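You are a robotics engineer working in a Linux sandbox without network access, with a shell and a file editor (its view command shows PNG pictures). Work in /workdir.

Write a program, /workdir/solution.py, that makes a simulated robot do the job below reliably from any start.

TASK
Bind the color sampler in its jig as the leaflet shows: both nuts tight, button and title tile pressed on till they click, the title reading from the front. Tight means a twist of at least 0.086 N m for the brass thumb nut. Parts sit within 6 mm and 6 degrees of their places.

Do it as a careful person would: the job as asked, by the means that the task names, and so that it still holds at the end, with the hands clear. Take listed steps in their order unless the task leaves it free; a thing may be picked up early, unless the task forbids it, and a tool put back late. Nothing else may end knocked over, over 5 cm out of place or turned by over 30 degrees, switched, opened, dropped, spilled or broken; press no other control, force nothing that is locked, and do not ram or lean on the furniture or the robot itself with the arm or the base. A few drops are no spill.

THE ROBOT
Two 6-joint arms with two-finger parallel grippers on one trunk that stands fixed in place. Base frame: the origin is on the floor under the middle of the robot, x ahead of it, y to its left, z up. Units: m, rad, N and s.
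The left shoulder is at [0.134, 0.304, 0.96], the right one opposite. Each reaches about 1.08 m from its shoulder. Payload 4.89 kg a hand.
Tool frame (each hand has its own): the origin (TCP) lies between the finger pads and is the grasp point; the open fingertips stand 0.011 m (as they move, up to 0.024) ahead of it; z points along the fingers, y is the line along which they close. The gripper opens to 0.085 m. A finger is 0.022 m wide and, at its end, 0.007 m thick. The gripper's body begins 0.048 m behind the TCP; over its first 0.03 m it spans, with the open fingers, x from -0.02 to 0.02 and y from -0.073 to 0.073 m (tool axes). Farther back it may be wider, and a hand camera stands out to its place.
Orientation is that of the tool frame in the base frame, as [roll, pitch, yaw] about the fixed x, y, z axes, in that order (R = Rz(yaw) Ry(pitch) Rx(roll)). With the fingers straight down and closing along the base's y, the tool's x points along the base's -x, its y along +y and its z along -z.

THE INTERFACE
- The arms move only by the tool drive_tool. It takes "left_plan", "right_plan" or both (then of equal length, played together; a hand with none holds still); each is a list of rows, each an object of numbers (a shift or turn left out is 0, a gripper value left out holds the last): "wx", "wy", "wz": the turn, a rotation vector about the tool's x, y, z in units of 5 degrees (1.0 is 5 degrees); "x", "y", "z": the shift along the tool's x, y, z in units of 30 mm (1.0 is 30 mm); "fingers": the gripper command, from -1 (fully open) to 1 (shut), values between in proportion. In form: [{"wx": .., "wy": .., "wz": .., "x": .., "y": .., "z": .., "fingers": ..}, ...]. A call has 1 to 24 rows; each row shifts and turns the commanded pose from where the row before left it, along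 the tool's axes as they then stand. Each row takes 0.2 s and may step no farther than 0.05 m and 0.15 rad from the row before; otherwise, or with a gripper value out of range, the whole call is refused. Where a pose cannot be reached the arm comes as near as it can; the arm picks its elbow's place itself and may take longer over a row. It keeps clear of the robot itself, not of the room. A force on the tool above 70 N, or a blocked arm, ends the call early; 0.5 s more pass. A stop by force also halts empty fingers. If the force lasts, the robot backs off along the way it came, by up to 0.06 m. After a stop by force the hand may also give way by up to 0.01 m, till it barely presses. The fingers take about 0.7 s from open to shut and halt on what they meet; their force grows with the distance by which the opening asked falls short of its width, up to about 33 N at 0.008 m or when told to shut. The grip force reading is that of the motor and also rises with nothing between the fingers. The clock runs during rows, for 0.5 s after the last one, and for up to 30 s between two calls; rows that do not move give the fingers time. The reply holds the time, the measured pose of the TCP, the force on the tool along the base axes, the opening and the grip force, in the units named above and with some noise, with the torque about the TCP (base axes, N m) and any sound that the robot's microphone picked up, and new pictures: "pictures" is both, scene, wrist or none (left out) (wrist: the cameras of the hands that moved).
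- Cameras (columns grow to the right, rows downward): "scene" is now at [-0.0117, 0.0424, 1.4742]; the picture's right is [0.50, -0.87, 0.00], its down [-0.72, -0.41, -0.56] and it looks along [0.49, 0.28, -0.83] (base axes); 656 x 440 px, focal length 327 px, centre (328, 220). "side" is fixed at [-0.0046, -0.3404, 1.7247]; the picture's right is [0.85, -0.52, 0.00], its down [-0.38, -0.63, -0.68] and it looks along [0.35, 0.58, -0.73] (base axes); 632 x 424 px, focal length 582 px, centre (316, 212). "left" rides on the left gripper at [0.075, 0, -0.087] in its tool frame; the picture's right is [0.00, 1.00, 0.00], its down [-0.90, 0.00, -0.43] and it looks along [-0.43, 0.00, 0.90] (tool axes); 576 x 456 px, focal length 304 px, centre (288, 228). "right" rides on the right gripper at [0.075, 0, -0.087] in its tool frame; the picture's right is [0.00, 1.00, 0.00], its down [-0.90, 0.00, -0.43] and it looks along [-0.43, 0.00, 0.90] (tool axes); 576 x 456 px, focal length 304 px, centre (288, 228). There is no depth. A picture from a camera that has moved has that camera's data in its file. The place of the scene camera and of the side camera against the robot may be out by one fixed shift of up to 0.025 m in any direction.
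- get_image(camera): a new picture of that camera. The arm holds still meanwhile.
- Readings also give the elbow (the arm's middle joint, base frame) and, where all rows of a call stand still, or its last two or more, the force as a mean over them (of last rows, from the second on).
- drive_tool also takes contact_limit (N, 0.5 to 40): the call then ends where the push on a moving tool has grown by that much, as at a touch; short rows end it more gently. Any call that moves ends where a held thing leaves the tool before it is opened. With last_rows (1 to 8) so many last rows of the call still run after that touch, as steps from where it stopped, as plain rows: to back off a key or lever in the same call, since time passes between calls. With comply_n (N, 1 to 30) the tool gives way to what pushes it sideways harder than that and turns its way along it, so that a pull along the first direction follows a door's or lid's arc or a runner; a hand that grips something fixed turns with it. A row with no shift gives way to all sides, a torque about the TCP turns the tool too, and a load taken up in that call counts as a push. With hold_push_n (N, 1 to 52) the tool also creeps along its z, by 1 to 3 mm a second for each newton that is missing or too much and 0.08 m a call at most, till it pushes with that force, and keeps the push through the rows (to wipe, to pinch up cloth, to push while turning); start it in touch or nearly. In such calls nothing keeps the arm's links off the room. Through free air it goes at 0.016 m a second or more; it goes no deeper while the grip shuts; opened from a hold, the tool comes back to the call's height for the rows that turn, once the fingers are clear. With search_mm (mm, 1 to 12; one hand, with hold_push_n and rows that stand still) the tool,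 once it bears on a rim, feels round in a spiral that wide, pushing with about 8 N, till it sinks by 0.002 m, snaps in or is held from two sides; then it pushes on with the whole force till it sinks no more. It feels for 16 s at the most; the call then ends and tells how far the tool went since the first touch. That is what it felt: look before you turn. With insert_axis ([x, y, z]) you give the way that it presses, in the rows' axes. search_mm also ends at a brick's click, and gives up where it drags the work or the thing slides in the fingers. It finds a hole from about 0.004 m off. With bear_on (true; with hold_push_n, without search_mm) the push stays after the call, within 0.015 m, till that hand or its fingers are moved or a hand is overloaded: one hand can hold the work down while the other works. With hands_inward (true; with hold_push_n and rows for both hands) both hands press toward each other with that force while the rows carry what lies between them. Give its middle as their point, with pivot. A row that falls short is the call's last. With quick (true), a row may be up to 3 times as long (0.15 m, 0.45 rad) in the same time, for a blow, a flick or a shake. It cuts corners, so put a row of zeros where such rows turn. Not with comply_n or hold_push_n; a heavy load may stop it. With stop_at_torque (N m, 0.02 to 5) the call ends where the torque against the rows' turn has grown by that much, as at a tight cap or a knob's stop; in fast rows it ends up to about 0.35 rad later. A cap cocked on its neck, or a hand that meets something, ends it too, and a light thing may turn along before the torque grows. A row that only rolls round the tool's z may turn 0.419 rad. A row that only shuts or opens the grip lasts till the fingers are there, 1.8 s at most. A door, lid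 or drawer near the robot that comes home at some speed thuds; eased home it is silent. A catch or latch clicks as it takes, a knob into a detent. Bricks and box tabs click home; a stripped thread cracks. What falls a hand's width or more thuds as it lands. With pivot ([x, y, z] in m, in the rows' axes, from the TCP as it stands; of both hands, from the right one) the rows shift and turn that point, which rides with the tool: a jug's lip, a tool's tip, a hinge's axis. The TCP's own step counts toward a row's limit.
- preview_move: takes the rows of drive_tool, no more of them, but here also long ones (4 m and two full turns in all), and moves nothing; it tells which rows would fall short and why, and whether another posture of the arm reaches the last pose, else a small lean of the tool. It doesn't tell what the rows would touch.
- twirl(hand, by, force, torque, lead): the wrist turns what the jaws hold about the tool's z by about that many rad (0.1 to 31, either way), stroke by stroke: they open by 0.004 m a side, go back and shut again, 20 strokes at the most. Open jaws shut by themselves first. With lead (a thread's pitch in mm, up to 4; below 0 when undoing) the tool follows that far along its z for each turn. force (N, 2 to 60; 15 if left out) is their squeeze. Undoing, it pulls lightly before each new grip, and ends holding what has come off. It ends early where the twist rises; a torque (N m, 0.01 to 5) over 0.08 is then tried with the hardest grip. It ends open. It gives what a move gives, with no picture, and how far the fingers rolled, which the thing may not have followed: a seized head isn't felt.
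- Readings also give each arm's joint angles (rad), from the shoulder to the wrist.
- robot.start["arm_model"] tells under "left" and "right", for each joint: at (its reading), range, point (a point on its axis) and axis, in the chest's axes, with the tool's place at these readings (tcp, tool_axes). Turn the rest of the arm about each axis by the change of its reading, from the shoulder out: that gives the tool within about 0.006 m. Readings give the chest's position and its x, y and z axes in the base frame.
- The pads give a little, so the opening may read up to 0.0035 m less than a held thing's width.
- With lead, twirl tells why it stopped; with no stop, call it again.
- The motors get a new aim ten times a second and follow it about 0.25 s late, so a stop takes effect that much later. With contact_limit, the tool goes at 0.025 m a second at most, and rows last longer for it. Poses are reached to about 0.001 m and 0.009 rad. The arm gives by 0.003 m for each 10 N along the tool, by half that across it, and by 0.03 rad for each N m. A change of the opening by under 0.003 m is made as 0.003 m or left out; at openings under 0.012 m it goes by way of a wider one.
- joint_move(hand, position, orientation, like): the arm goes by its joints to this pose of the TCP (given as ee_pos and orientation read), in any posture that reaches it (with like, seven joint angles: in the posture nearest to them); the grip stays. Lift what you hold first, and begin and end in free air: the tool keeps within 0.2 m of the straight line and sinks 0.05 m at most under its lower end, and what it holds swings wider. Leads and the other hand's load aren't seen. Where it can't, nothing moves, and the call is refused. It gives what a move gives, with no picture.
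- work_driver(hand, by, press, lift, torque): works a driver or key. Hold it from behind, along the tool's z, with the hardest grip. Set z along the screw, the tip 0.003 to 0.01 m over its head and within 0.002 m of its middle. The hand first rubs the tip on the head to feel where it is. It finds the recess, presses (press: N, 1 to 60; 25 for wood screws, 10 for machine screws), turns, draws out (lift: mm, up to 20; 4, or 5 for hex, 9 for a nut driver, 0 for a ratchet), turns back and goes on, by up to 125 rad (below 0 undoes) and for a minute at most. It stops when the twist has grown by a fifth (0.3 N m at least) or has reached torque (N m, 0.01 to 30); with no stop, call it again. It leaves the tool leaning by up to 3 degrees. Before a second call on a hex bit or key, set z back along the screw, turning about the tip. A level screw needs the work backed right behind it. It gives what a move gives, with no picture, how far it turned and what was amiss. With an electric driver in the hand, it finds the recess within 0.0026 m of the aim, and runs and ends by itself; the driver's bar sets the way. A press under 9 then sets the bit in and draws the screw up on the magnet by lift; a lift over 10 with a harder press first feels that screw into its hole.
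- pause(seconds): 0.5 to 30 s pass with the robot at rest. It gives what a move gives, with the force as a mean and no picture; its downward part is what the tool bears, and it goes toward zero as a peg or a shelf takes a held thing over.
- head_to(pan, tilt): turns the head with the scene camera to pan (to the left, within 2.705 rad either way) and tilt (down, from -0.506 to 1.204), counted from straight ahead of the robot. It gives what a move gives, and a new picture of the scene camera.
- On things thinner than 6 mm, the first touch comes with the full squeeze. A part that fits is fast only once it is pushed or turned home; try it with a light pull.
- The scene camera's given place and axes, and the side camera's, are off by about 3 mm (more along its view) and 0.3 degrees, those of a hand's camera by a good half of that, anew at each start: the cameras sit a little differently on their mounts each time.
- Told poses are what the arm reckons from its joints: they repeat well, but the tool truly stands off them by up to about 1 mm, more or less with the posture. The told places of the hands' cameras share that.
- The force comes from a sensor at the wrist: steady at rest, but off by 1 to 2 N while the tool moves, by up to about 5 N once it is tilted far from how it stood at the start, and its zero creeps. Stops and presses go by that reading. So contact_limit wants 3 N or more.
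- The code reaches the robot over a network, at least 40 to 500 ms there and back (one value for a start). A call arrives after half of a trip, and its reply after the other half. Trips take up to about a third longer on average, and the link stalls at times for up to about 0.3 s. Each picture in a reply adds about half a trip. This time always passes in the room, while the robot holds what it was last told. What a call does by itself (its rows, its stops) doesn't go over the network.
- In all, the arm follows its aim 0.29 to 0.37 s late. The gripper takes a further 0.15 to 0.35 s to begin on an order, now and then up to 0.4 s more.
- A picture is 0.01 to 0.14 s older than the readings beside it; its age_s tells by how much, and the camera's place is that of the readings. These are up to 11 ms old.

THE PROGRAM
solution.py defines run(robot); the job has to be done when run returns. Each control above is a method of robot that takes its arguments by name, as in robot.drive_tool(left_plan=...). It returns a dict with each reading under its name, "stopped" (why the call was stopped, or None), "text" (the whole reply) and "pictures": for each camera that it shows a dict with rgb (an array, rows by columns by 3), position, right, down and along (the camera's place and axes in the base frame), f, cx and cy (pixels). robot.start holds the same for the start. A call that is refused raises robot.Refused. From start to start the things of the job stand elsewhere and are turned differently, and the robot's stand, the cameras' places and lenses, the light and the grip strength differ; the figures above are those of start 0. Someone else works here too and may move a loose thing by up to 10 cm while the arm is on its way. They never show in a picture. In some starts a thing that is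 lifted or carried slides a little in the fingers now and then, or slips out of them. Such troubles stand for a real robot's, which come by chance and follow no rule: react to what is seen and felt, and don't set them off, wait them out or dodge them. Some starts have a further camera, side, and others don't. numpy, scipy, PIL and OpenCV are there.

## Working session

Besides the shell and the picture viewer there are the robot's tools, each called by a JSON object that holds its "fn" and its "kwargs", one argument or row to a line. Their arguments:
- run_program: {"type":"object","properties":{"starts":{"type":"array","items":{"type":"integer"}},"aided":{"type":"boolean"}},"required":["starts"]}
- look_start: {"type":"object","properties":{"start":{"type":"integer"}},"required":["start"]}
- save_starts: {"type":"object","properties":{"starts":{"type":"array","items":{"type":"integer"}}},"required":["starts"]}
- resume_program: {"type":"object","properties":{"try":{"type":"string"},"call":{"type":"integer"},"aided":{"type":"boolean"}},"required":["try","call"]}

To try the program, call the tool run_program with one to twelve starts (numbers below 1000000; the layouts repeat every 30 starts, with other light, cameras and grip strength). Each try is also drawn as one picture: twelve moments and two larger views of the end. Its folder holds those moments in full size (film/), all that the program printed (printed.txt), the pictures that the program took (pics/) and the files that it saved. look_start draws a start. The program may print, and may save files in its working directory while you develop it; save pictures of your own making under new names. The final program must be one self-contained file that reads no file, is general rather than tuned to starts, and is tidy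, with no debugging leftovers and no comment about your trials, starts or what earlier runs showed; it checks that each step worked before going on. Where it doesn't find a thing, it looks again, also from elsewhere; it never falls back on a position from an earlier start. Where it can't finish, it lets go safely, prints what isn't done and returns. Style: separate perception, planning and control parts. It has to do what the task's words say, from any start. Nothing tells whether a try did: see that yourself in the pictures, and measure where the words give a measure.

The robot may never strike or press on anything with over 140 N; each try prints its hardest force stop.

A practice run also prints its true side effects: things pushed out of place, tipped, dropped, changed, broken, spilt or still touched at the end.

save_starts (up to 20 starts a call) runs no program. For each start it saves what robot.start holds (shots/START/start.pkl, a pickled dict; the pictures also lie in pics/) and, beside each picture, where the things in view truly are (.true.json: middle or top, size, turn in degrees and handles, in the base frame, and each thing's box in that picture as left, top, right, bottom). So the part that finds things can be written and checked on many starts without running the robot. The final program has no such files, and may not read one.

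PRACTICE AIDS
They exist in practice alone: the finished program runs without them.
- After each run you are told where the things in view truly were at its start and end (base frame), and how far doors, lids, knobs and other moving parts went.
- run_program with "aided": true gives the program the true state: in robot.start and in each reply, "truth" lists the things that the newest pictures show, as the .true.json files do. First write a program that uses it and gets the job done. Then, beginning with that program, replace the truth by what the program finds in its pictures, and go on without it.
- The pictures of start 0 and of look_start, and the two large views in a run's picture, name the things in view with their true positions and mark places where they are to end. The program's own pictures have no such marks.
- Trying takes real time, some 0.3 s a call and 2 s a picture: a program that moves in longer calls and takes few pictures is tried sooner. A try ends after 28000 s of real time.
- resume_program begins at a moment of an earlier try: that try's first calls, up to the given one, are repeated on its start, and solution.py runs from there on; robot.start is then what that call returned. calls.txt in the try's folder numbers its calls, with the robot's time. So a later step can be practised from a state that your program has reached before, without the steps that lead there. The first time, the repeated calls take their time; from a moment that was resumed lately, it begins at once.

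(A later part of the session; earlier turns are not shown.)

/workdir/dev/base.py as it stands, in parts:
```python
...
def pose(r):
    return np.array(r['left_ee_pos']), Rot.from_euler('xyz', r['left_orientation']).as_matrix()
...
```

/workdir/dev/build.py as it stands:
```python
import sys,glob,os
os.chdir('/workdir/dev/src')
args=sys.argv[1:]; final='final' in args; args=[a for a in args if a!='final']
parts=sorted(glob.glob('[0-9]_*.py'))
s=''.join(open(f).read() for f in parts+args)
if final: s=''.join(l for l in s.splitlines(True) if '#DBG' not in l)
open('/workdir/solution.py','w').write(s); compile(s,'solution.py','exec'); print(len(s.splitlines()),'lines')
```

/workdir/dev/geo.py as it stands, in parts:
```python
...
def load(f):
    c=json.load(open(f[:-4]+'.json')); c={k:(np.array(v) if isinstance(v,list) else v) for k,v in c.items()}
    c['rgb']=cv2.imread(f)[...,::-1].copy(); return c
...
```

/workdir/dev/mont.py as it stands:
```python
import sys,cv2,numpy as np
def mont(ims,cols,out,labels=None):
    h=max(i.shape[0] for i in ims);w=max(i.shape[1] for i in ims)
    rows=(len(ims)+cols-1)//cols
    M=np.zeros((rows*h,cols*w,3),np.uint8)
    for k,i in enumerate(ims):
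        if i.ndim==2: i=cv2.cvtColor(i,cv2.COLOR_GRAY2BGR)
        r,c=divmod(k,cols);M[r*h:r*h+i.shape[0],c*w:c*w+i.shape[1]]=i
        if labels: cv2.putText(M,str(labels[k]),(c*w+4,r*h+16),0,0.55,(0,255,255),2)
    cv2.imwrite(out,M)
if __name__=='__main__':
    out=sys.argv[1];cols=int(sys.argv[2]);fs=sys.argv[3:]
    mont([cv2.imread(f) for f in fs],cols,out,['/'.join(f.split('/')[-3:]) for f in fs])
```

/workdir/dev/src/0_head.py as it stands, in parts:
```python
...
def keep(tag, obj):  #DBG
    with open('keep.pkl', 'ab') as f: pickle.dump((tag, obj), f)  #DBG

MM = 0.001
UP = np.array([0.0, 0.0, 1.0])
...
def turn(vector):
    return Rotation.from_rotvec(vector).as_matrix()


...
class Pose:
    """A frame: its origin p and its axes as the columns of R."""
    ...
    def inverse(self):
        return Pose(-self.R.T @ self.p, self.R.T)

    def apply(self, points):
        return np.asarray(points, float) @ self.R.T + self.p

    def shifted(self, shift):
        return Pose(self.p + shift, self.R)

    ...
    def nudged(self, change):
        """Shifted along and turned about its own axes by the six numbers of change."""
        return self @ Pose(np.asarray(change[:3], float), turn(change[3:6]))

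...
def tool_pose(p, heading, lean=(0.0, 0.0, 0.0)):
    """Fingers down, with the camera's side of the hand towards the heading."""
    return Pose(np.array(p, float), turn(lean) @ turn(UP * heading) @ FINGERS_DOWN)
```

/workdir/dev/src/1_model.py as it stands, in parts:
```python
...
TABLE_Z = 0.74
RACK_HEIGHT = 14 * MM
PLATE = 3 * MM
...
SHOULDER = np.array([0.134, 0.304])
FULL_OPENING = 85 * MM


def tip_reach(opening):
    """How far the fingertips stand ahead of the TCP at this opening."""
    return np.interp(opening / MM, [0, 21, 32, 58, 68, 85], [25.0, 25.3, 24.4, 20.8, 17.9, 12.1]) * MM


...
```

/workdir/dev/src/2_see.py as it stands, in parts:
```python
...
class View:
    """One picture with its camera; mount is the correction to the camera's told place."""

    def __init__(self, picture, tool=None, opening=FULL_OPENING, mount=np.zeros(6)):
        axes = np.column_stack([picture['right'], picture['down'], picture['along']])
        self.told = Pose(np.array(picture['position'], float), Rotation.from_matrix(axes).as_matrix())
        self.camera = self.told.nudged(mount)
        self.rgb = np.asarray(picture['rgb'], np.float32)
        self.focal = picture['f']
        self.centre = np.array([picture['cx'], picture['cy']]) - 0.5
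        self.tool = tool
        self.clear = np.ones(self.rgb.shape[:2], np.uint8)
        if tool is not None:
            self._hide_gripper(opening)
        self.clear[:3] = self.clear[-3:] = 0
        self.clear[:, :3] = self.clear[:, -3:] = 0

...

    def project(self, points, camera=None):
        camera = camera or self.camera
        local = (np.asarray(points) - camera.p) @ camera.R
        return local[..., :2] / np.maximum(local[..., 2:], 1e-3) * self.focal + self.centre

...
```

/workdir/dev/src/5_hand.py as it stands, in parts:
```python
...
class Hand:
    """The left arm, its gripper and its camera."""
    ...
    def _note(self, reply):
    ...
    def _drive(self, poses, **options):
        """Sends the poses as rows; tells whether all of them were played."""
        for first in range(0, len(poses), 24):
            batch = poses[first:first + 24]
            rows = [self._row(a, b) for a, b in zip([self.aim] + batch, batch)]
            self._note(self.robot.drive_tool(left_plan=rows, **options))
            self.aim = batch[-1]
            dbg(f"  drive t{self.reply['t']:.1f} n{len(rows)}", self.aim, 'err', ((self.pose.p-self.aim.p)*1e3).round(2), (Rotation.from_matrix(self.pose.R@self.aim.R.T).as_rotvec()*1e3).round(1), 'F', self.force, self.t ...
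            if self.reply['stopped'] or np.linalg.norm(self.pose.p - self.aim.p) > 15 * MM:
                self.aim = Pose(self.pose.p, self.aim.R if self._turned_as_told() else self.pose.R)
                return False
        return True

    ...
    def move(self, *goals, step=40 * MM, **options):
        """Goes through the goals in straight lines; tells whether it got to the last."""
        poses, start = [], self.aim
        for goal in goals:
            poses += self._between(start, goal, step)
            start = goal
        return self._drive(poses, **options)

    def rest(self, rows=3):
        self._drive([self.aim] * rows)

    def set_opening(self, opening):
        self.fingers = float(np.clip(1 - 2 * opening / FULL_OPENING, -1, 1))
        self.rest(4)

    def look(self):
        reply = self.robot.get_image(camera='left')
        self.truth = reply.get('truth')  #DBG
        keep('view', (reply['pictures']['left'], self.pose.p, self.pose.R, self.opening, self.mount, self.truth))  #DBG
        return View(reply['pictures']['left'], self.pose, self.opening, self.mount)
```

```bash
cd /workdir; sed -i "s/'chest','head','truth'/'chest','head','truth','left joints','stopped in'/; s/self.reply\['stopped'\] or '', \*/(self.reply['stopped'] or '')[:90], */" dev/src/5_hand.py; grep -E "=====|limit|placed|posts|hover|gripped|carried|miss.*(True|False)" runs/007_start0/log.txt | tail -n +22 | sed -e 's/left joints.*//; s/(left hand).*//; s/Fit(pose=//; s/support=\(....\)[0-9]*/\1/' | grep -v "limit': 6" | cut -c1-230
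```

```text
   miss [ -0.0376  -0.146  -29.9906] False
placed <[489.   433.77 758.34] h90.33 lean[0.04 0.01]>, 0.93, count=113)
posts <[489.93 365.4  751.92] h90.19 lean[0. 0.]>, 0.67, count=37)
===== {'name': 'green painted leaf', 'centre': [0.367, 0.099, 0.757], 'size': [0.16, 0.058, 0.006], 'yaw': -98.0, 'tilt': 0, 'foot_top_z': [0.754, 0.76]}
gripped <[364.81  99.06 756.26] h82.91 lean[-0.19 -0.06]>, 0.93, count=112) <[-0.61 -0.65 15.34] h-0.69 lean[-0.29 -0.07]>
carried <[489.1  366.03 819.85] h90.26 lean[ 0.13 -0.63]>, 0.90, count=111) <[-0.98 -0.51 14.16] h-0.76 lean[-0.95  0.13]>
hover <[489.24 365.21 799.89] h90.29 lean[-0.32 -0.55]>, 0.94, count=113) <[-0.52 -0.76 15.62] h-0.79 lean[-1.27 -0.03]>
  drive t127.7 n9 <[490.5  365.51 808.14] h89.43 lean[-0.12  0.95]> err [-0.5   0.59 -0.74] [-2.7 -3.9  1.1] F [ 0.  -0.2  0. ] [0.04 0.03 0.  ] w 0.058 33.3 {'contact_limit': 3}  
   miss [  0.0568   0.5819 -38.2261] True
  drive t131.2 n8 <[490.5  365.51 778.39] h89.43 lean[-0.12  0.95]> err [ 0.    0.29 -0.19] [-2.7 -3.9  1.1] F [-0.3  0.   0. ] [-0.02 -0.04  0.02] w 0.058 32.8 {'contact_limit': 4}  
   miss [-0.4432  0.8819 -9.0261] True
placed <[489.74 366.   761.18] h90.04 lean[-0.46 -0.09]>, 0.91, count=249)
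posts <[489.4  365.64 751.86] h90.18 lean[0. 0.]>, 0.91, count=36)
===== {'name': 'cream spacer strip', 'centre': [0.365, 0.428, 0.755], 'size': [0.024, 0.058, 0.003], 'yaw': -96.0, 'tilt': 0, 'foot_top_z': [0.754, 0.757]}
gripped <[363.29 429.38 756.51] h84.42 lean[0.26 0.82]>, 0.97, count=49) <[-0.26 -0.82 14.78] h-0.43 lean[ 0.94 -0.06]>
carried <[489.02 433.81 818.61] h90.13 lean[0.23 0.  ]>, 0.97, count=48) <[-0.68 -0.68 15.58] h-0.52 lean[ 1.13 -0.06]>
hover <[489.31 433.96 800.71] h89.85 lean[-0.16  0.41]>, 0.97, count=48) <[-0.29 -0.56 15.49] h-0.24 lean[ 1.42 -0.34]>
  drive t158.4 n9 <[489.94 433.29 809.59] h89.67 lean[ 0.05 -1.13]> err [0.16 1.21 1.51] [ 1.9  2.1 -1.1] F [ 0.  -0.3 -0.2] [0.03 0.   0.01] w 0.058 32.2 {'contact_limit': 3} stopped in row 8 
   miss [ -0.6183  -0.2472 -40.6673] False
  drive t161.0 n8 <[490.1  434.5  782.09] h89.67 lean[ 0.05 -1.13]> err [ 0.   -0.2  18.11] [ 1.9  2.1 -1.1] F [ 0.6 -0.2  1.4] [-0.02  0.04  0.  ] w 0.058 32.6 {'contact_limit': 4} stopped in row 5 
   miss [ -0.6183  -0.0472 -29.7673] False
placed <[489.01 433.56 764.34] h90.32 lean[-0.08 -0.43]>, 0.87, count=112)
posts <[489.6  365.62 751.86] h90.20 lean[0. 0.]>, 0.69, count=36)
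===== {'name': 'yellow painted leaf', 'centre': [0.342, 0.669, 0.757], 'size': [0.16, 0.058, 0.006], 'yaw': -95.0, 'tilt': 0, 'foot_top_z': [0.754, 0.76]}
gripped <[341.31 669.07 756.28] h85.39 lean[-0.12  0.07]>, 1.0, count=112) <[-0.32 -0.79 14.82] h-0.19 lean[ 0.16 -0.24]>
carried <[488.58 365.43 821.02] h90.04 lean[0.61 1.34]>, 0.91, count=114) <[ 0.16 -1.43 13.09] h-0.14 lean[1.36 0.32]>
hover <[489.48 365.7  799.87] h89.99 lean[-0.11 -0.79]>, 0.95, count=112) <[-0.04 -0.49 15.02] h-0.21 lean[0.62 0.12]>
  drive t198.3 n9 <[489.88 366.04 807.12] h90.06 lean[-0.32 -1.36]> err [-0.18 -0.04 -1.12] [ 1.6 -0.8 -4.7] F [-0.1  0.2  0.2] [-0.01  0.   -0.01] w 0.058 32.8 {'contact_limit': 3}  
   miss [  0.377   -0.4845 -38.1455] True
  drive t201.2 n6 <[489.88 366.04 783.73] h90.06 lean[-0.32 -1.36]> err [ 0.22 -0.34 -0.63] [ 1.6 -0.8 -4.7] F [-0.3 -0.3  0.3] [ 0.03 -0.04  0.  ] w 0.058 32.1 {'contact_limit': 4}  
   miss [ -0.023   -0.1845 -15.2455] True
placed <[489.81 365.81 767.41] h89.93 lean[-0.15  0.14]>, 0.95, count=247)
posts <[489.64 365.65 751.92] h90.18 lean[0. 0.]>, 0.91, count=36)
===== {'name': 'cream spacer strip', 'centre': [0.359, 0.38, 0.755], 'size': [0.024, 0.058, 0.003], 'yaw': -101.0, 'tilt': 0, 'foot_top_z': [0.754, 0.757]}
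gripped <[357.57 381.12 756.33] h79.41 lean[-0.01  0.74]>, 0.97, count=48) <[ 0.45 -0.73 14.87] h-0.34 lean[0.75 0.08]>
carried <[489.35 432.58 818.81] h89.84 lean[0.  0.3]>, 0.97, count=48) <[ 0.38 -0.46 15.59] h-0.46 lean[ 1.08 -0.  ]>
hover <[488.66 433.1  801.65] h89.36 lean[-0.04  0.1 ]>, 0.97, count=48) <[-0.27 -0.76 15.44] h0.02 lean[ 1.28 -0.27]>
  drive t228.6 n9 <[488.94 434.08 809.59] h89.73 lean[-0.   -1.08]> err [ 0.26 -0.68 -0.69] [ 4.  -1.7 -6.2] F [ 0.3 -0.3 -0.4] [0.03 0.06 0.01] w 0.058 32.6 {'contact_limit': 3}  
   miss [ -0.0062  -0.2237 -38.4639] True
  drive t231.2 n6 <[488.94 434.08 788.78] h89.73 lean[-0.   -1.08]> err [ 0.76 -0.58 11.02] [ 4.  -1.7 -6.2] F [ 0.5 -0.1  1.6] [-0.03  0.05  0.01] w 0.058 32.7 {'contact_limit': 4} stopped in row 5 
   miss [ -0.5062  -0.3237 -29.3639] False
placed <[489.3  433.79 770.03] h90.56 lean[-0.07 -0.11]>, 0.90, count=110)
posts <[489.67 365.86 751.91] h90.20 lean[0. 0.]>, 0.70, count=37)
===== {'name': 'orange painted leaf', 'centre': [0.46, 0.072, 0.757], 'size': [0.16, 0.058, 0.006], 'yaw': -89.0, 'tilt': 0, 'foot_top_z': [0.754, 0.76]}
gripped <[458.85  73.07 756.47] h90.65 lean[-0.08 -0.03]>, 1.0, count=113) <[ 0.33 -0.37 15.43] h-0.01 lean[ 0.07 -0.25]>
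carried <[488.53 365.25 818.98] h90.13 lean[ 0.06 -0.26]>, 0.96, count=114) <[ 0.27 -0.58 16.02] h-0.00 lean[ 0.11 -0.23]>
hover <[488.61 366.28 801.6 ] h90.21 lean[ 0.2  -0.48]>, 0.92, count=114) <[ 0.5  -0.4  16.11] h-0.09 lean[-0.11 -0.09]>
  drive t268.0 n9 <[489.74 366.07 810.02] h90.19 lean[ 0.23 -0.11]> err [-0.44 -0.17  1.78] [ 1.  -4.6 -1.2] F [ 0.   0.  -0.6] [ 0.01  0.02 -0.02] w 0.058 33.2 {'contact_limit': 3} stopped in row 9 
   miss [  0.3709  -0.6187 -41.0012] False
  drive t270.9 n6 <[489.3  365.9  791.52] h90.19 lean[ 0.23 -0.11]> err [0.   0.   0.28] [ 1.  -4.6 -1.2] F [-0.1 -0.3 -0.3] [ 0.07 -0.01  0.02] w 0.058 32.8 {'contact_limit': 4}  
   miss [  0.3709  -0.6187 -21.0012] True
placed <[488.78 366.48 773.25] h90.22 lean[-0.13 -0.06]>, 0.95, count=242)
posts <[489.12 366.15 751.86] h90.21 lean[0. 0.]>, 0.72, count=37)
===== {'name': 'cream spacer strip', 'centre': [0.355, 0.328, 0.755], 'size': [0.024, 0.058, 0.003], 'yaw': -90.0, 'tilt': 0, 'foot_top_z': [0.754, 0.757]}
gripped <[353.19 328.06 756.13] h91.98 lean[0.02 0.13]>, 1.0, count=49) <[-1.14 -0.84 15.27] h-1.91 lean[0.23 0.02]>
carried <[489.3  433.72 820.06] h89.59 lean[-0.3  -0.04]>, 0.95, count=48) <[-1.22 -1.08 14.53] h-1.59 lean[ 0.44 -0.29]>
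hover <[489.12 433.49 801.56] h90.18 lean[ 0.42 -0.11]>, 1.0, count=49) <[-1.26 -0.81 14.72] h-1.72 lean[ 0.51 -0.1 ]>
  drive t305.4 n9 <[490.03 434.63 808.55] h88.61 lean[ 0.28 -0.45]> err [-0.13  0.07 -0.15] [ 3.8 -3.  -2.5] F [-0.1 -0.3 -0.1] [0.03 0.   0.02] w 0.058 32.4 {'contact_limit': 3}  
   miss [  0.1124  -0.0179 -39.0028] True
  drive t308.0 n4 <[490.03 434.63 793.2 ] h88.61 lean[ 0.28 -0.45]> err [-0.03  0.17 -0.2 ] [ 3.7 -5.  -2.5] F [-0.1 -0.7  1.1] [0.06 0.08 0.03] w 0.058 32.3 {'contact_limit': 4}  
   miss [ -0.0227  -0.117  -23.6009] True
placed <[489.16 434.31 775.91] h89.84 lean[-0.14 -0.29]>, 0.93, count=109)
posts <[489.35 366.09 751.85] h90.20 lean[0. 0.]>, 0.83, count=37)
===== {'name': 'red painted leaf', 'centre': [0.546, 0.636, 0.757], 'size': [0.16, 0.058, 0.006], 'yaw': -87.0, 'tilt': 0, 'foot_top_z': [0.754, 0.76]}
gripped <[544.94 636.99 756.26] h92.83 lean[-0.01  0.14]>, 0.94, count=117) <[-0.25 -0.77 16.44] h-0.24 lean[0.46 0.11]>
carried <[489.58 366.01 819.03] h90.10 lean[ 0.32 -0.22]>, 0.99, count=114) <[-0.19 -0.45 16.07] h-0.20 lean[0.27 0.32]>
hover <[489.53 365.07 802.14] h90.15 lean[ 0.38 -0.31]>, 0.95, count=114) <[-0.53 -0.41 16.36] h-0.26 lean[0.18 0.38]>
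  drive t344.2 n9 <[489.42 365.1  810.07] h90.00 lean[-0.32 -0.27]> err [ 0.58  0.5  -0.07] [ 5.6 -3.8 -1.7] F [-0.2 -0.4 -0.1] [ 0.04 -0.01  0.01] w 0.058 32.7 {'contact_limit': 3}  
   miss [ -0.5185   0.2091 -39.462 ] True
  drive t346.7 n4 <[489.42 365.1  797.64] h90.00 lean[-0.32 -0.27]> err [0.68 0.8  2.96] [ 5.6 -3.8 -1.7] F [-0.1 -0.8 -0.9] [0.11 0.   0.03] w 0.058 32.2 {'contact_limit': 4} stopped in row 4 
   miss [ -0.6185  -0.0909 -30.062 ] False
placed <[489.56 365.81 778.84] h90.19 lean[-0.68 -0.14]>, 0.93, count=234)
posts <[489.11 365.6  751.85] h90.21 lean[0. 0.]>, 1.0, count=37)
===== {'name': 'cream spacer strip', 'centre': [0.36, 0.244, 0.755], 'size': [0.024, 0.058, 0.003], 'yaw': -95.0, 'tilt': 0, 'foot_top_z': [0.754, 0.757]}
gripped <[357.86 243.69 755.75] h86.46 lean[-0.01 -0.39]>, 0.93, count=49) <[-0.41 -0.74 16.35] h-1.55 lean[-0.3  -0.09]>
carried <[488.54 434.03 819.61] h89.63 lean[-0.19  0.08]>, 0.97, count=49) <[ 0.08 -0.81 16.  ] h-1.22 lean[-0.13 -0.3 ]>
hover <[488.51 434.19 802.59] h90.08 lean[-0.15 -0.06]>, 1.0, count=49) <[-0.01 -0.75 16.01] h-1.21 lean[ 0.15 -0.43]>
  drive t382.0 n9 <[489.6  434.16 809.99] h88.97 lean[0.31 0.12]> err [-0.1  -0.16  2.61] [-0.4 -5.8 -1.9] F [ 0.3 -0.3  0.3] [-0.02  0.01  0.  ] w 0.058 32.7 {'contact_limit': 3} stopped in row 9 
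   miss [  0.2931  -0.5365 -41.757 ] False
  drive t384.1 n4 <[489.5 434.  800.5] h88.97 lean[0.31 0.12]> err [ 0.  -0.2 11.1] [-0.4 -5.8 -1.9] F [-0.7 -1.2 -0.1] [ 0.06 -0.07  0.01] w 0.058 33.2 {'contact_limit': 4} stopped in row 3 
   miss [  0.2931  -0.3365 -40.757 ] False
placed <[488.29 434.02 785.47] h89.32 lean[-0.15 -0.36]>, 0.91, count=108)
posts <[489.04 366.07 751.95] h90.19 lean[0. 0.]>, 0.80, count=36)
===== {'name': 'black front cover', 'centre': [0.545, 0.08, 0.758], 'size': [0.16, 0.058, 0.009], 'yaw': -90.0, 'tilt': 0, 'foot_top_z': [0.754, 0.763]}
gripped <[544.17  80.62 757.16] h90.20 lean[-0.19  0.75]>, 0.89, count=113) <[-0.02 -0.04 15.94] h-0.30 lean[ 0.78 -0.31]>
carried <[488.5  365.32 819.05] h90.04 lean[ 0.28 -0.58]>, 0.93, count=115) <[-0.12 -0.64 16.34] h-0.15 lean[ 0.25 -0.24]>
hover <[489.7  365.58 802.6 ] h90.06 lean[0.24 0.17]>, 0.93, count=113) <[ 0.13 -0.39 16.2 ] h-0.16 lean[0.49 0.07]>
  drive t420.8 n9 <[490.14 366.08 810.35] h90.05 lean[ 0.24 -0.25]> err [ 0.16 -0.68  1.05] [-1.1 -1.2 -2.6] F [ 0.  -0.2 -0.3] [0.03 0.   0.01] w 0.058 32.1 {'contact_limit': 3}  
   miss [ -0.6352   0.3102 -40.1323] True
  drive t423.1 n2 <[490.14 366.08 802.79] h90.05 lean[ 0.24 -0.25]> err [ 0.56 -0.38  1.91] [ 0.9 -1.2 -2.6] F [-0.2 -0.9  0.8] [0.15 0.   0.03] w 0.058 33.1 {'contact_limit': 4} stopped in row 2 
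   miss [ -1.0353  -0.0285 -33.5682] False
placed <[490.05 365.58 787.07] h90.09 lean[1.09 0.05]>, 0.94, count=218)
posts <[489.4  366.15 751.87] h90.19 lean[0. 0.]>, 0.94, count=37)
```

```bash
cd /workdir; cat > dev/lib.py <<'E'
import sys,glob,pickle,types,numpy as np,cv2
sys.path.insert(0,'/workdir/dev')
from mont import mont
def S():
    s=''.join(open(f).read() for f in sorted(glob.glob('/workdir/dev/src/[0-9]_*.py')))
    m=types.ModuleType('sol'); sys.modules['sol']=m; exec(compile(s,'sol','exec'),m.__dict__); m.dbg=lambda *a:None; m.keep=lambda *a:None
    return m
def kept(run):
    out=[]
    with open(f'/workdir/runs/{run}/keep.pkl','rb') as f:
        while True:
            try: out.append(pickle.load(f))
            except EOFError: return out
def bgr(v): return np.clip(v.rgb if hasattr(v,'rgb') else v,0,255).astype(np.uint8)[...,::-1].copy()
E
python3 - <<'E'
import sys; sys.path.insert(0,'dev')
from lib import *
m=S(); K=kept('007_start0'); print(len(K))
for i,(tag,(pic,p,R,w,mount,tr)) in enumerate(K[:34]):
    v=m.View(pic); c=m.Pose(p,R).inverse()@v.told
    print(i,(c.p*1e3).round(2),(m.Rotation.from_matrix(c.R).as_rotvec()).round(4),pic['age_s'])
ims=[]
for i in (4,7,10,11,14,17,18,-15,-8,-1,-3,-10):
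    pic,p,R,w,mount,tr=K[i][1]; v=m.View(pic,m.Pose(p,R),w,mount); im=bgr(v)
    cs,_=cv2.findContours(1-v.clear,cv2.RETR_LIST,cv2.CHAIN_APPROX_SIMPLE); cv2.drawContours(im,cs,-1,(0,0,255),1); ims.append(im)
mont(ims[:9],3,'view/a.png',list(range(9)))
E
```

```text
83
0 [ 75.87   1.03 -86.45] [-0.3485 -0.3531  1.541 ] 0.017
1 [ 74.56   0.85 -86.28] [-0.3481 -0.3487  1.5443] 0.023
2 [ 75.16  -0.67 -86.18] [-0.3506 -0.3474  1.5405] 0.028
3 [ 75.37  -0.98 -86.25] [-0.3497 -0.3471  1.5414] 0.041
4 [ 75.47  -0.9  -86.25] [-0.349  -0.3479  1.5412] 0.028
5 [ 75.27  -0.9  -86.05] [-0.3484 -0.3479  1.5411] 0.044
6 [ 74.76  -0.59 -86.35] [-0.3449 -0.3461  1.542 ] 0.031
7 [ 75.63  -0.84 -86.07] [-0.3492 -0.3485  1.5404] 0.013
8 [ 75.98  -0.75 -86.52] [-0.352  -0.3473  1.5442] 0.015
9 [ 75.66  -0.93 -86.37] [-0.3485 -0.3475  1.5418] 0.021
10 [ 75.41  -0.86 -86.27] [-0.3493 -0.3482  1.5409] 0.015
11 [ 75.31  -0.95 -86.07] [-0.3498 -0.3481  1.541 ] 0.037
12 [ 75.64  -0.92 -86.6 ] [-0.3497 -0.3478  1.5407] 0.017
13 [ 74.97  -0.45 -86.55] [-0.3457 -0.3491  1.5402] 0.015
14 [ 75.74  -0.82 -86.2 ] [-0.3492 -0.3483  1.5407] 0.043
15 [ 75.72  -1.32 -86.11] [-0.3518 -0.3474  1.5418] 0.04
16 [ 75.33  -0.64 -86.11] [-0.3498 -0.3489  1.5418] 0.016
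17 [ 75.43  -0.65 -86.11] [-0.3493 -0.349   1.5412] 0.043
18 [ 75.33  -0.82 -86.01] [-0.3511 -0.3477  1.5418] 0.021
19 [ 75.77  -0.77 -86.15] [-0.3526 -0.3509  1.5408] 0.014
20 [ 76.12  -0.44 -86.05] [-0.3518 -0.3516  1.541 ] 0.017
21 [ 75.38  -0.64 -86.05] [-0.349  -0.3486  1.5423] 0.019
22 [ 75.2   -1.14 -86.29] [-0.3515 -0.3478  1.541 ] 0.04
23 [ 75.48  -0.95 -85.97] [-0.3499 -0.3478  1.5408] 0.014
24 [ 75.27  -0.95 -86.17] [-0.3502 -0.3481  1.5412] 0.031
25 [ 75.67  -1.05 -86.17] [-0.3502 -0.3479  1.5411] 0.034
26 [ 75.43  -0.72 -86.45] [-0.3487 -0.3486  1.5412] 0.023
27 [ 75.06  -0.44 -86.1 ] [-0.3467 -0.3518  1.541 ] 0.045
28 [ 75.76  -0.86 -86.5 ] [-0.3503 -0.3486  1.5419] 0.016
29 [ 75.52  -0.63 -85.95] [-0.3489 -0.3497  1.5401] 0.016
30 [ 75.55  -0.7  -86.1 ] [-0.3488 -0.3466  1.5411] 0.027
31 [ 75.15  -0.79 -86.4 ] [-0.3485 -0.3466  1.5415] 0.014
32 [ 75.24  -0.89 -86.2 ] [-0.349  -0.3471  1.541 ] 0.019
33 [ 75.47  -0.57 -86.45] [-0.351  -0.3476  1.5417] 0.025
```

View /workdir/view/a.png

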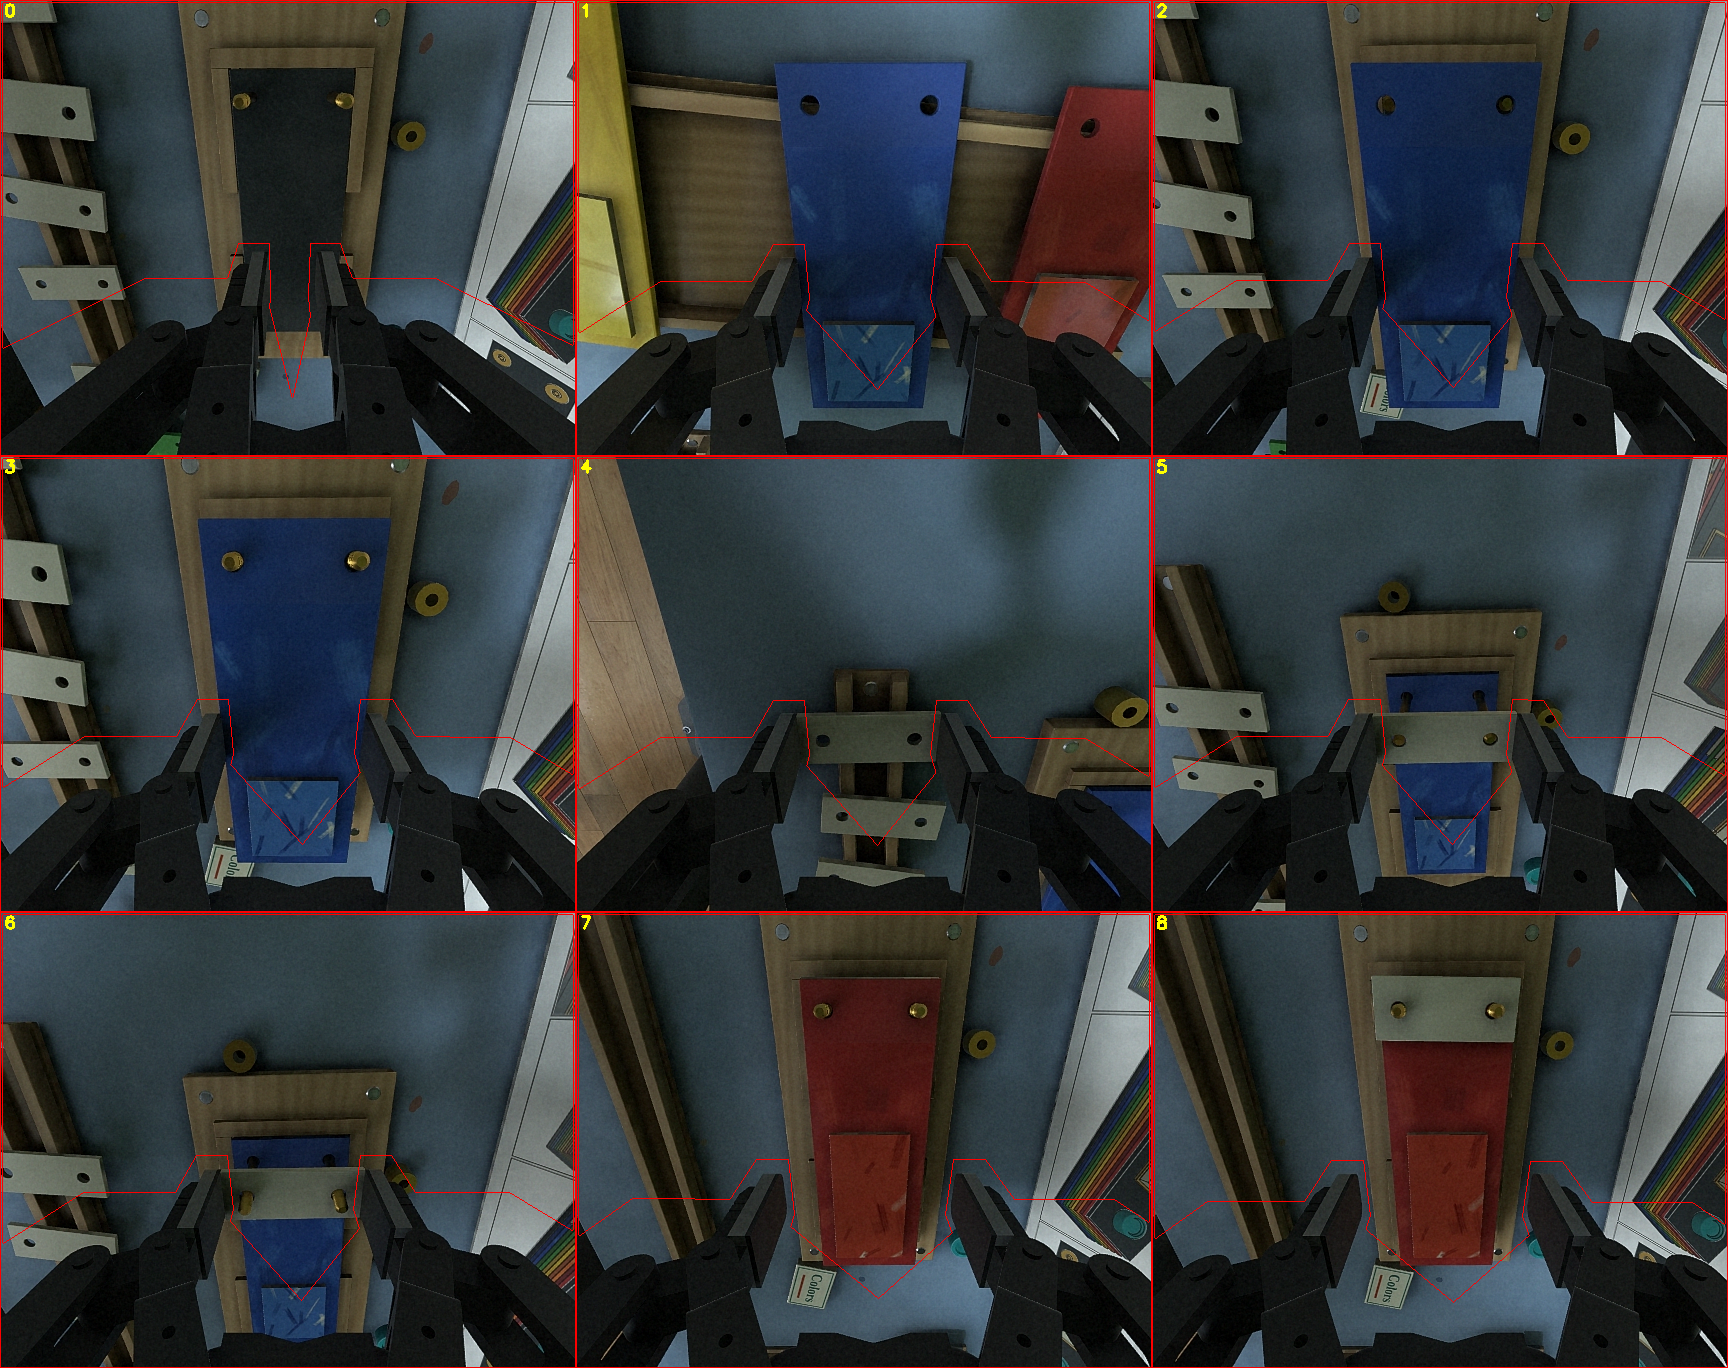

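```bash
cd /workdir; cat > dev/src/t2.py <<'E'
def run(robot):
    hand = Hand(robot); H=np.pi/2
    def show(tag):
        e=(hand.pose.p-hand.aim.p)*1e3; r=Rotation.from_matrix(hand.pose.R@hand.aim.R.T).as_rotvec()*1e3
        h=(hand.pose.apply([0.068,0,0.016])-hand.aim.apply([0.068,0,0.016]))*1e3
        with open('out.txt','a') as f: print(tag,hand.reply['t'],e.round(1),r.round(0),'hole',h.round(2)[:2],file=f)
    def watch(tag,n=3):
        show(tag)
        for i in range(n):
            hand._note(robot.pause(seconds=0.5)); show('     ')
    P=np.array([0.49,0.365,0.86])
    hand.move(tool_pose(P+[0,0.25,0],H)); hand.move(tool_pose(P,H),step=25*MM); watch('arrive',8)
    for d in (0.5,0.5,-0.5,-0.5,-0.5):
        hand.move(hand.aim.shifted(np.array([d,d,0])*MM)); watch(f'shift{d}',2)
    for k in range(3):
        hand.move(hand.aim.shifted(-UP*4*MM),step=1*MM); watch('down4',1)
    for k in range(3):
        hand.move(hand.aim.shifted(-UP*3*MM),step=0.3*MM); watch('slow3',1)
    for k in range(3):
        hand.move(hand.aim.shifted(-UP*4*MM),step=1*MM,contact_limit=3); watch('cl4',1)
    for k in range(2):
        hand.move(hand.aim.shifted(-UP*4*MM),step=4*MM); watch('one4',1)
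    hand.move(hand.aim.shifted(UP*30*MM))
    for w in (85,70,58,46,32,22,14,0):
        hand.set_opening(w*MM); hand.move(tool_pose([0.45,0.62,0.83],H)); hand.look()
E
python3 dev/build.py t2.py
```

```text
431 lines
```

{"fn": "run_program", "kwargs": {
  "starts": [0],
  "aided": true
}}

```text
start 0: the program ran to its end; ended at 114 s after 72 calls; force stops 0; side effects: none; picture: runs/008_start0/film.png
truly, at the start (base frame, m): blue painted leaf middle [0.458, 0.635, 0.757], turned -84.0 degrees; cream spacer strip middle [0.36, 0.475, 0.755], turned -90.0 degrees; green painted leaf middle [0.367, 0.099, 0.757], turned -98.0 degrees; cream spacer strip middle [0.365, 0.428, 0.755], turned -96.0 degrees; yellow painted leaf middle [0.342, 0.669, 0.757], turned -95.0 degrees; cream spacer strip middle [0.359, 0.38, 0.755], turned -101.0 degrees; orange painted leaf middle [0.46, 0.072, 0.757], turned -89.0 degrees; cream spacer strip middle [0.355, 0.328, 0.755], turned -90.0 degrees; red painted leaf middle [0.546, 0.636, 0.757], turned -87.0 degrees; cream spacer strip middle [0.36, 0.244, 0.755], turned -95.0 degrees; black front cover middle [0.545, 0.08, 0.758], turned -90.0 degrees; brass thumb nut middle [0.551, 0.414, 0.745], turned -12.0 degrees; brass thumb nut middle [0.468, 0.484, 0.745], turned -88.0 degrees; title tile middle [0.444, 0.224, 0.744], turned -106.0 degrees; teal button middle [0.563, 0.269, 0.745], turned -103.0 degrees; green sample album middle [0.539, -0.279, 1.122], turned -90.0 degrees
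truly, at the end (base frame, m): blue painted leaf middle [0.458, 0.635, 0.757], turned -84.0 degrees; cream spacer strip middle [0.36, 0.475, 0.755], turned -90.0 degrees; green painted leaf middle [0.367, 0.099, 0.757], turned -98.0 degrees; cream spacer strip middle [0.365, 0.428, 0.755], turned -96.0 degrees; yellow painted leaf middle [0.342, 0.669, 0.757], turned -95.0 degrees; cream spacer strip middle [0.359, 0.38, 0.755], turned -101.0 degrees; orange painted leaf middle [0.46, 0.072, 0.757], turned -89.0 degrees; cream spacer strip middle [0.355, 0.328, 0.755], turned -90.0 degrees; red painted leaf middle [0.546, 0.636, 0.757], turned -87.0 degrees; cream spacer strip middle [0.36, 0.244, 0.755], turned -95.0 degrees; black front cover middle [0.545, 0.08, 0.758], turned -90.0 degrees; brass thumb nut middle [0.551, 0.414, 0.745], turned -12.0 degrees; brass thumb nut middle [0.468, 0.484, 0.745], turned -88.0 degrees; title tile middle [0.444, 0.224, 0.744], turned -106.0 degrees; teal button middle [0.563, 0.269, 0.745], turned -103.0 degrees; green sample album middle [0.539, -0.279, 1.122], turned -90.0 degrees
```

```bash
cd /workdir; cat runs/008_start0/out.txt
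```

```text
arrive 6.3 [-0.4 -0.1 -0.3] [4. 1. 1.] hole [-0.49 -0.04]
      7.8 [-0.5  0.4 -0.2] [2. 1. 0.] hole [-0.52  0.43]
      9.2 [-0.5  0.4 -0.2] [2. 1. 0.] hole [-0.52  0.43]
      10.6 [-0.5  0.4 -0.2] [2. 1. 0.] hole [-0.52  0.43]
      12.1 [-0.5  0.4 -0.2] [2. 1. 0.] hole [-0.52  0.43]
      13.5 [-0.5  0.4 -0.2] [2. 1. 0.] hole [-0.52  0.43]
      15.0 [-0.5  0.4 -0.2] [2. 1. 0.] hole [-0.52  0.43]
      16.4 [-0.5  0.4 -0.2] [2. 1. 0.] hole [-0.52  0.43]
      17.8 [-0.5  0.4 -0.2] [2. 1. 0.] hole [-0.52  0.43]
shift0.5 19.1 [0.  0.3 0. ] [2. 1. 0.] hole [-0.02  0.33]
      20.5 [-0.1  0.3  0. ] [2. 1. 0.] hole [-0.12  0.33]
      22.0 [-0.1  0.3  0. ] [2. 1. 0.] hole [-0.12  0.33]
shift0.5 23.2 [-0.6 -0.2  0. ] [2. 1. 0.] hole [-0.62 -0.17]
      24.6 [-0.6 -0.2  0. ] [2. 1. 0.] hole [-0.62 -0.17]
      26.0 [-0.6 -0.2  0. ] [2. 1. 0.] hole [-0.62 -0.17]
shift-0.5 27.3 [-0.1  0.3  0. ] [2. 1. 0.] hole [-0.12  0.33]
      28.7 [-0.1  0.3  0. ] [2. 1. 0.] hole [-0.12  0.33]
      30.2 [-0.1  0.3  0. ] [2. 1. 0.] hole [-0.12  0.33]
shift-0.5 31.4 [-0.5  0.3 -0.3] [2. 1. 0.] hole [-0.52  0.33]
      32.9 [-0.5  0.3 -0.3] [2. 1. 0.] hole [-0.52  0.33]
      34.4 [-0.5  0.4 -0.3] [2. 1. 0.] hole [-0.52  0.43]
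shift-0.5 35.7 [ 0.   0.9 -0.3] [2. 1. 0.] hole [-0.02  0.93]
      37.1 [ 0.   0.9 -0.3] [2. 1. 0.] hole [-0.02  0.93]
      38.6 [ 0.   0.8 -0.3] [2. 1. 0.] hole [-0.02  0.83]
down4 40.6 [-0.4  0.8 -0.3] [2. 1. 0.] hole [-0.42  0.83]
      42.0 [-0.3  0.8 -0.2] [2. 1. 0.] hole [-0.32  0.83]
down4 44.0 [-0.2  0.5  0. ] [2. 1. 0.] hole [-0.22  0.53]
      45.5 [-0.2  0.5  0. ] [2. 1. 0.] hole [-0.22  0.53]
down4 47.5 [-0.1  0.6  0.2] [2. 1. 0.] hole [-0.12  0.63]
      48.9 [-0.1  0.6  0.3] [2. 1. 0.] hole [-0.12  0.63]
slow3 52.2 [-0.2  0.5 -0.9] [2. 1. 0.] hole [-0.22  0.53]
      53.7 [-0.3  0.5 -0.9] [2. 1. 0.] hole [-0.32  0.53]
slow3 56.9 [-0.2  0.5 -0.8] [2. 1. 0.] hole [-0.22  0.53]
      58.4 [-0.2  0.4 -0.8] [2. 1. 0.] hole [-0.22  0.43]
slow3 61.7 [-0.1  0.4 -0.9] [2. 1. 0.] hole [-0.12  0.43]
      63.1 [-0.1  0.4 -0.9] [2. 1. 0.] hole [-0.12  0.43]
cl4 65.1 [-0.3  0.4 -0.7] [2. 1. 0.] hole [-0.32  0.43]
      66.5 [-0.3  0.5 -0.6] [2. 1. 0.] hole [-0.32  0.53]
cl4 68.5 [-0.2  0.4 -0.9] [2. 1. 0.] hole [-0.22  0.43]
      70.0 [-0.2  0.4 -0.8] [2. 1. 0.] hole [-0.22  0.43]
cl4 71.9 [-0.3  0.4 -1. ] [2. 1. 0.] hole [-0.32  0.43]
      73.4 [-0.3  0.5 -0.9] [2. 1. 0.] hole [-0.32  0.53]
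one4 74.8 [-0.2  0.4 -0.9] [2. 1. 0.] hole [-0.22  0.43]
      76.2 [-0.3  0.4 -0.8] [2. 1. 0.] hole [-0.32  0.43]
one4 77.6 [-0.4  0.2 -0.9] [2. 1. 0.] hole [-0.42  0.23]
      79.0 [-0.4  0.2 -0.7] [2. 1. 0.] hole [-0.42  0.23]
```

```bash
cd /workdir; python3 - <<'E'
import re
p='/workdir/dev/src/2_see.py'; s=open(p).read()
a=s.index('    def __init__(self, picture'); b=s.index('    def project(')
s=s[:a]+'''    def __init__(self, picture, mount=np.zeros(6), opening=None):
        axes = np.column_stack([picture['right'], picture['down'], picture['along']])
        self.told = Pose(np.array(picture['position'], float), Rotation.from_matrix(axes).as_matrix())
        self.camera = self.told.nudged(mount)
        self.tool = self.told @ CAMERA_ON_TOOL.inverse()
        self.rgb = np.asarray(picture['rgb'], np.float32)
        self.focal = picture['f']
        self.centre = np.array([picture['cx'], picture['cy']]) - 0.5
        self.clear = np.zeros(self.rgb.shape[:2], np.uint8)
        self.clear[3:-3, 3:-3] = 1
        if opening is not None:
            self._hide_gripper(opening)

    def _hide_gripper(self, opening):
        inner, tip = opening / 2 - 1.2 * MM, tip_reach(opening) + 1.5 * MM
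        blocks = [[(x, y, z) for x in (-40 * MM, 18 * MM) for y in (-70 * MM, 70 * MM) for z in (-48 * MM, -60 * MM)]]
        for side in (1, -1):
            knuckle = tip - 40 * MM
            blocks.append([(x, side * y, z) for x in (-12 * MM, 12 * MM) for y in (inner, inner + 12 * MM)
                           for z in (tip, knuckle)])
            blocks.append([(x, side * y, z) for x in (-20 * MM, 20 * MM)
                           for y, z in ((inner + 1 * MM, knuckle), (inner + 32 * MM, knuckle + 4 * MM),
                                        (min(inner, 14 * MM), -50 * MM), (80 * MM, -50 * MM))])
        for corners in blocks:
            pixels = np.rint(self.project(self.tool.apply(corners))).astype(np.int32)
            cv2.fillConvexPoly(self.clear, cv2.convexHull(pixels), 0)

'''+s[b:]
open(p,'w').write(s)
p='/workdir/dev/src/1_model.py'; s=open(p).read()
s=s.replace("FULL_OPENING = 85 * MM\n","FULL_OPENING = 85 * MM\nCAMERA_ON_TOOL = Pose(np.array([75.0, 0.0, -86.2]) * MM, turn([0, -0.4415, 0]) @ turn(UP * np.pi / 2))\n").replace("RACK_HEIGHT = 14 * MM","RACK_HEIGHT = 13.5 * MM")
open(p,'w').write(s)
p='/workdir/dev/src/5_hand.py'; s=open(p).read()
s=s.replace("View(reply['pictures']['left'], self.pose, self.opening, self.mount)","View(reply['pictures']['left'], self.mount, self.opening)")
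open(p,'w').write(s)
E
python3 - <<'E'
import sys; sys.path.insert(0,'dev')
from lib import *
m=S(); 
print(m.Rotation.from_matrix(m.CAMERA_ON_TOOL.R).as_rotvec())
for s in range(0,30,2):
    st=pickle.load(open(f'shots/{s}/start.pkl','rb'))
    T=m.Pose(np.array(st['left_ee_pos']),m.Rotation.from_euler('xyz',st['left_orientation']).as_matrix())
    pic=st['pictures']['left']; v=m.View(pic); c=T.inverse()@v.told
    print(s,(c.p*1e3).round(2),m.Rotation.from_matrix(c.R).as_rotvec().round(4),pic['f'],pic['rgb'].shape)
K=kept('008_start0'); mount=np.array([-1.8066,1.625,-0.9526,-0.7393,-1.6211,-0.3057])*1e-3
ims=[]
for i in (0,1,2,4,6,7):
    pic,p,R,w,_,tr=K[i][1]; v=m.View(pic,mount,w); im=bgr(v.rgb*1.5)
    cs,_=cv2.findContours(1-v.clear,cv2.RETR_LIST,cv2.CHAIN_APPROX_SIMPLE); cv2.drawContours(im,cs,-1,(0,0,255),1); ims.append(im[220:])
mont(ims,3,'view/a.png',list(range(9)))
E
```

```text
[-0.3462 -0.3462  1.5429]
0 [ 76.     0.29 -86.  ] [-0.35   -0.3483  1.5418] 303.5 (456, 576, 3)
2 [ 75.8    0.68 -86.5 ] [-0.35   -0.3505  1.5431] 303.5 (456, 576, 3)
4 [ 74.57   0.53 -86.25] [-0.3507 -0.3484  1.5422] 303.5 (456, 576, 3)
6 [ 74.2   -0.33 -86.4 ] [-0.3494 -0.3476  1.5406] 303.5 (456, 576, 3)
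8 [ 74.3   0.4 -86.4] [-0.3485 -0.3476  1.5438] 303.5 (456, 576, 3)
10 [ 75.7    0.41 -86.3 ] [-0.3486 -0.3496  1.5404] 303.5 (456, 576, 3)
12 [ 75.    -1.18 -86.2 ] [-0.3498 -0.3483  1.5434] 303.5 (456, 576, 3)
14 [ 75.7    0.42 -86.4 ] [-0.3502 -0.3475  1.544 ] 303.5 (456, 576, 3)
16 [ 76.03  -0.59 -86.35] [-0.3485 -0.3478  1.5427] 303.5 (456, 576, 3)
18 [ 75.5    0.12 -86.5 ] [-0.3468 -0.3473  1.5411] 303.5 (456, 576, 3)
20 [ 74.83   0.62 -86.35] [-0.3498 -0.3472  1.5429] 303.5 (456, 576, 3)
22 [ 74.3   -0.38 -86.2 ] [-0.3494 -0.3485  1.5396] 303.5 (456, 576, 3)
24 [ 74.3   -0.01 -86.6 ] [-0.3485 -0.3464  1.5446] 303.5 (456, 576, 3)
26 [ 75.5   -0.52 -86.3 ] [-0.3492 -0.3509  1.5435] 303.5 (456, 576, 3)
28 [ 75.1    1.03 -86.2 ] [-0.3451 -0.3495  1.5427] 303.5 (456, 576, 3)
```

View /workdir/view/a.png

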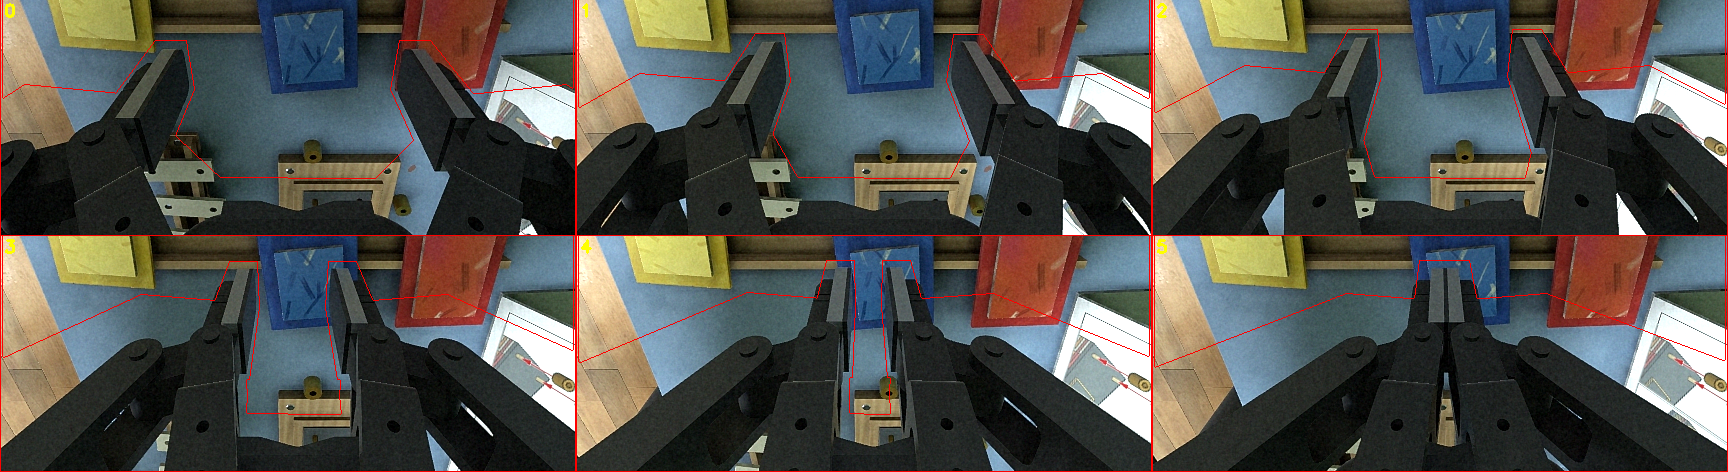

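```bash
cd /workdir; sed -i 's/for x in (-40 \* MM, 18 \* MM)/for x in (-40 * MM, 14 * MM)/; ' dev/src/2_see.py; sed -i 's/turn(\[0, -0.4415, 0\])/turn([0, -0.4445, 0])/; s/-86.2\])/-86.3])/' dev/src/1_model.py; cat > dev/src/t2.py <<'E'
def run(robot):
    hand = Hand(robot); H=np.pi/2
    rng=np.random.default_rng(0)
    def err(): return ((hand.pose.p-hand.aim.p)*1e3)
    def out(*a):
        with open('out.txt','a') as f: print(*a,file=f)
    P=np.array([0.49,0.365,0.86])
    hand.move(tool_pose(P,H))
    def spiral(g,r0,n,k):
        return [g.shifted(r0*MM*(1-i/n)*np.array([np.cos(i*k),np.sin(i*k),0])) for i in range(n+1)]
    M={'diag':lambda g:[g.shifted(np.array([3,3,0])*MM)]*3+[g]*3,
       'diagslow':lambda g:[g.shifted(np.array([3,3,0])*MM)]*2+[g.shifted(np.array([1,1,0])*MM*s) for s in (2.5,2,1.5,1,.5,0,0)],
       'sp2':lambda g:spiral(g,2.5,16,1.2),
       'sp3':lambda g:spiral(g,3,20,1.57),
       }
    for name,f in M.items():
        E=[];D=[];D2=[]
        for k in range(7):
            g=tool_pose(P+np.r_[rng.normal(0,1,2)*MM,0],H)
            hand.move(g.shifted(UP*0.01),g)
            hand._drive(f(g)); e0=err(); hand.rest(2); E.append(err())
            hand.move(g.shifted(-UP*5*MM),step=1*MM); D.append(err())
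            hand.move(g.shifted(-UP*17*MM),step=2*MM); D2.append(err())
        for t,X in (('set',E),('5',D),('17',D2)): X=np.array(X); out(name,t,'mean',X.mean(0).round(2),'std',X.std(0).round(2))
E
python3 dev/build.py t2.py
```

```text
432 lines
```

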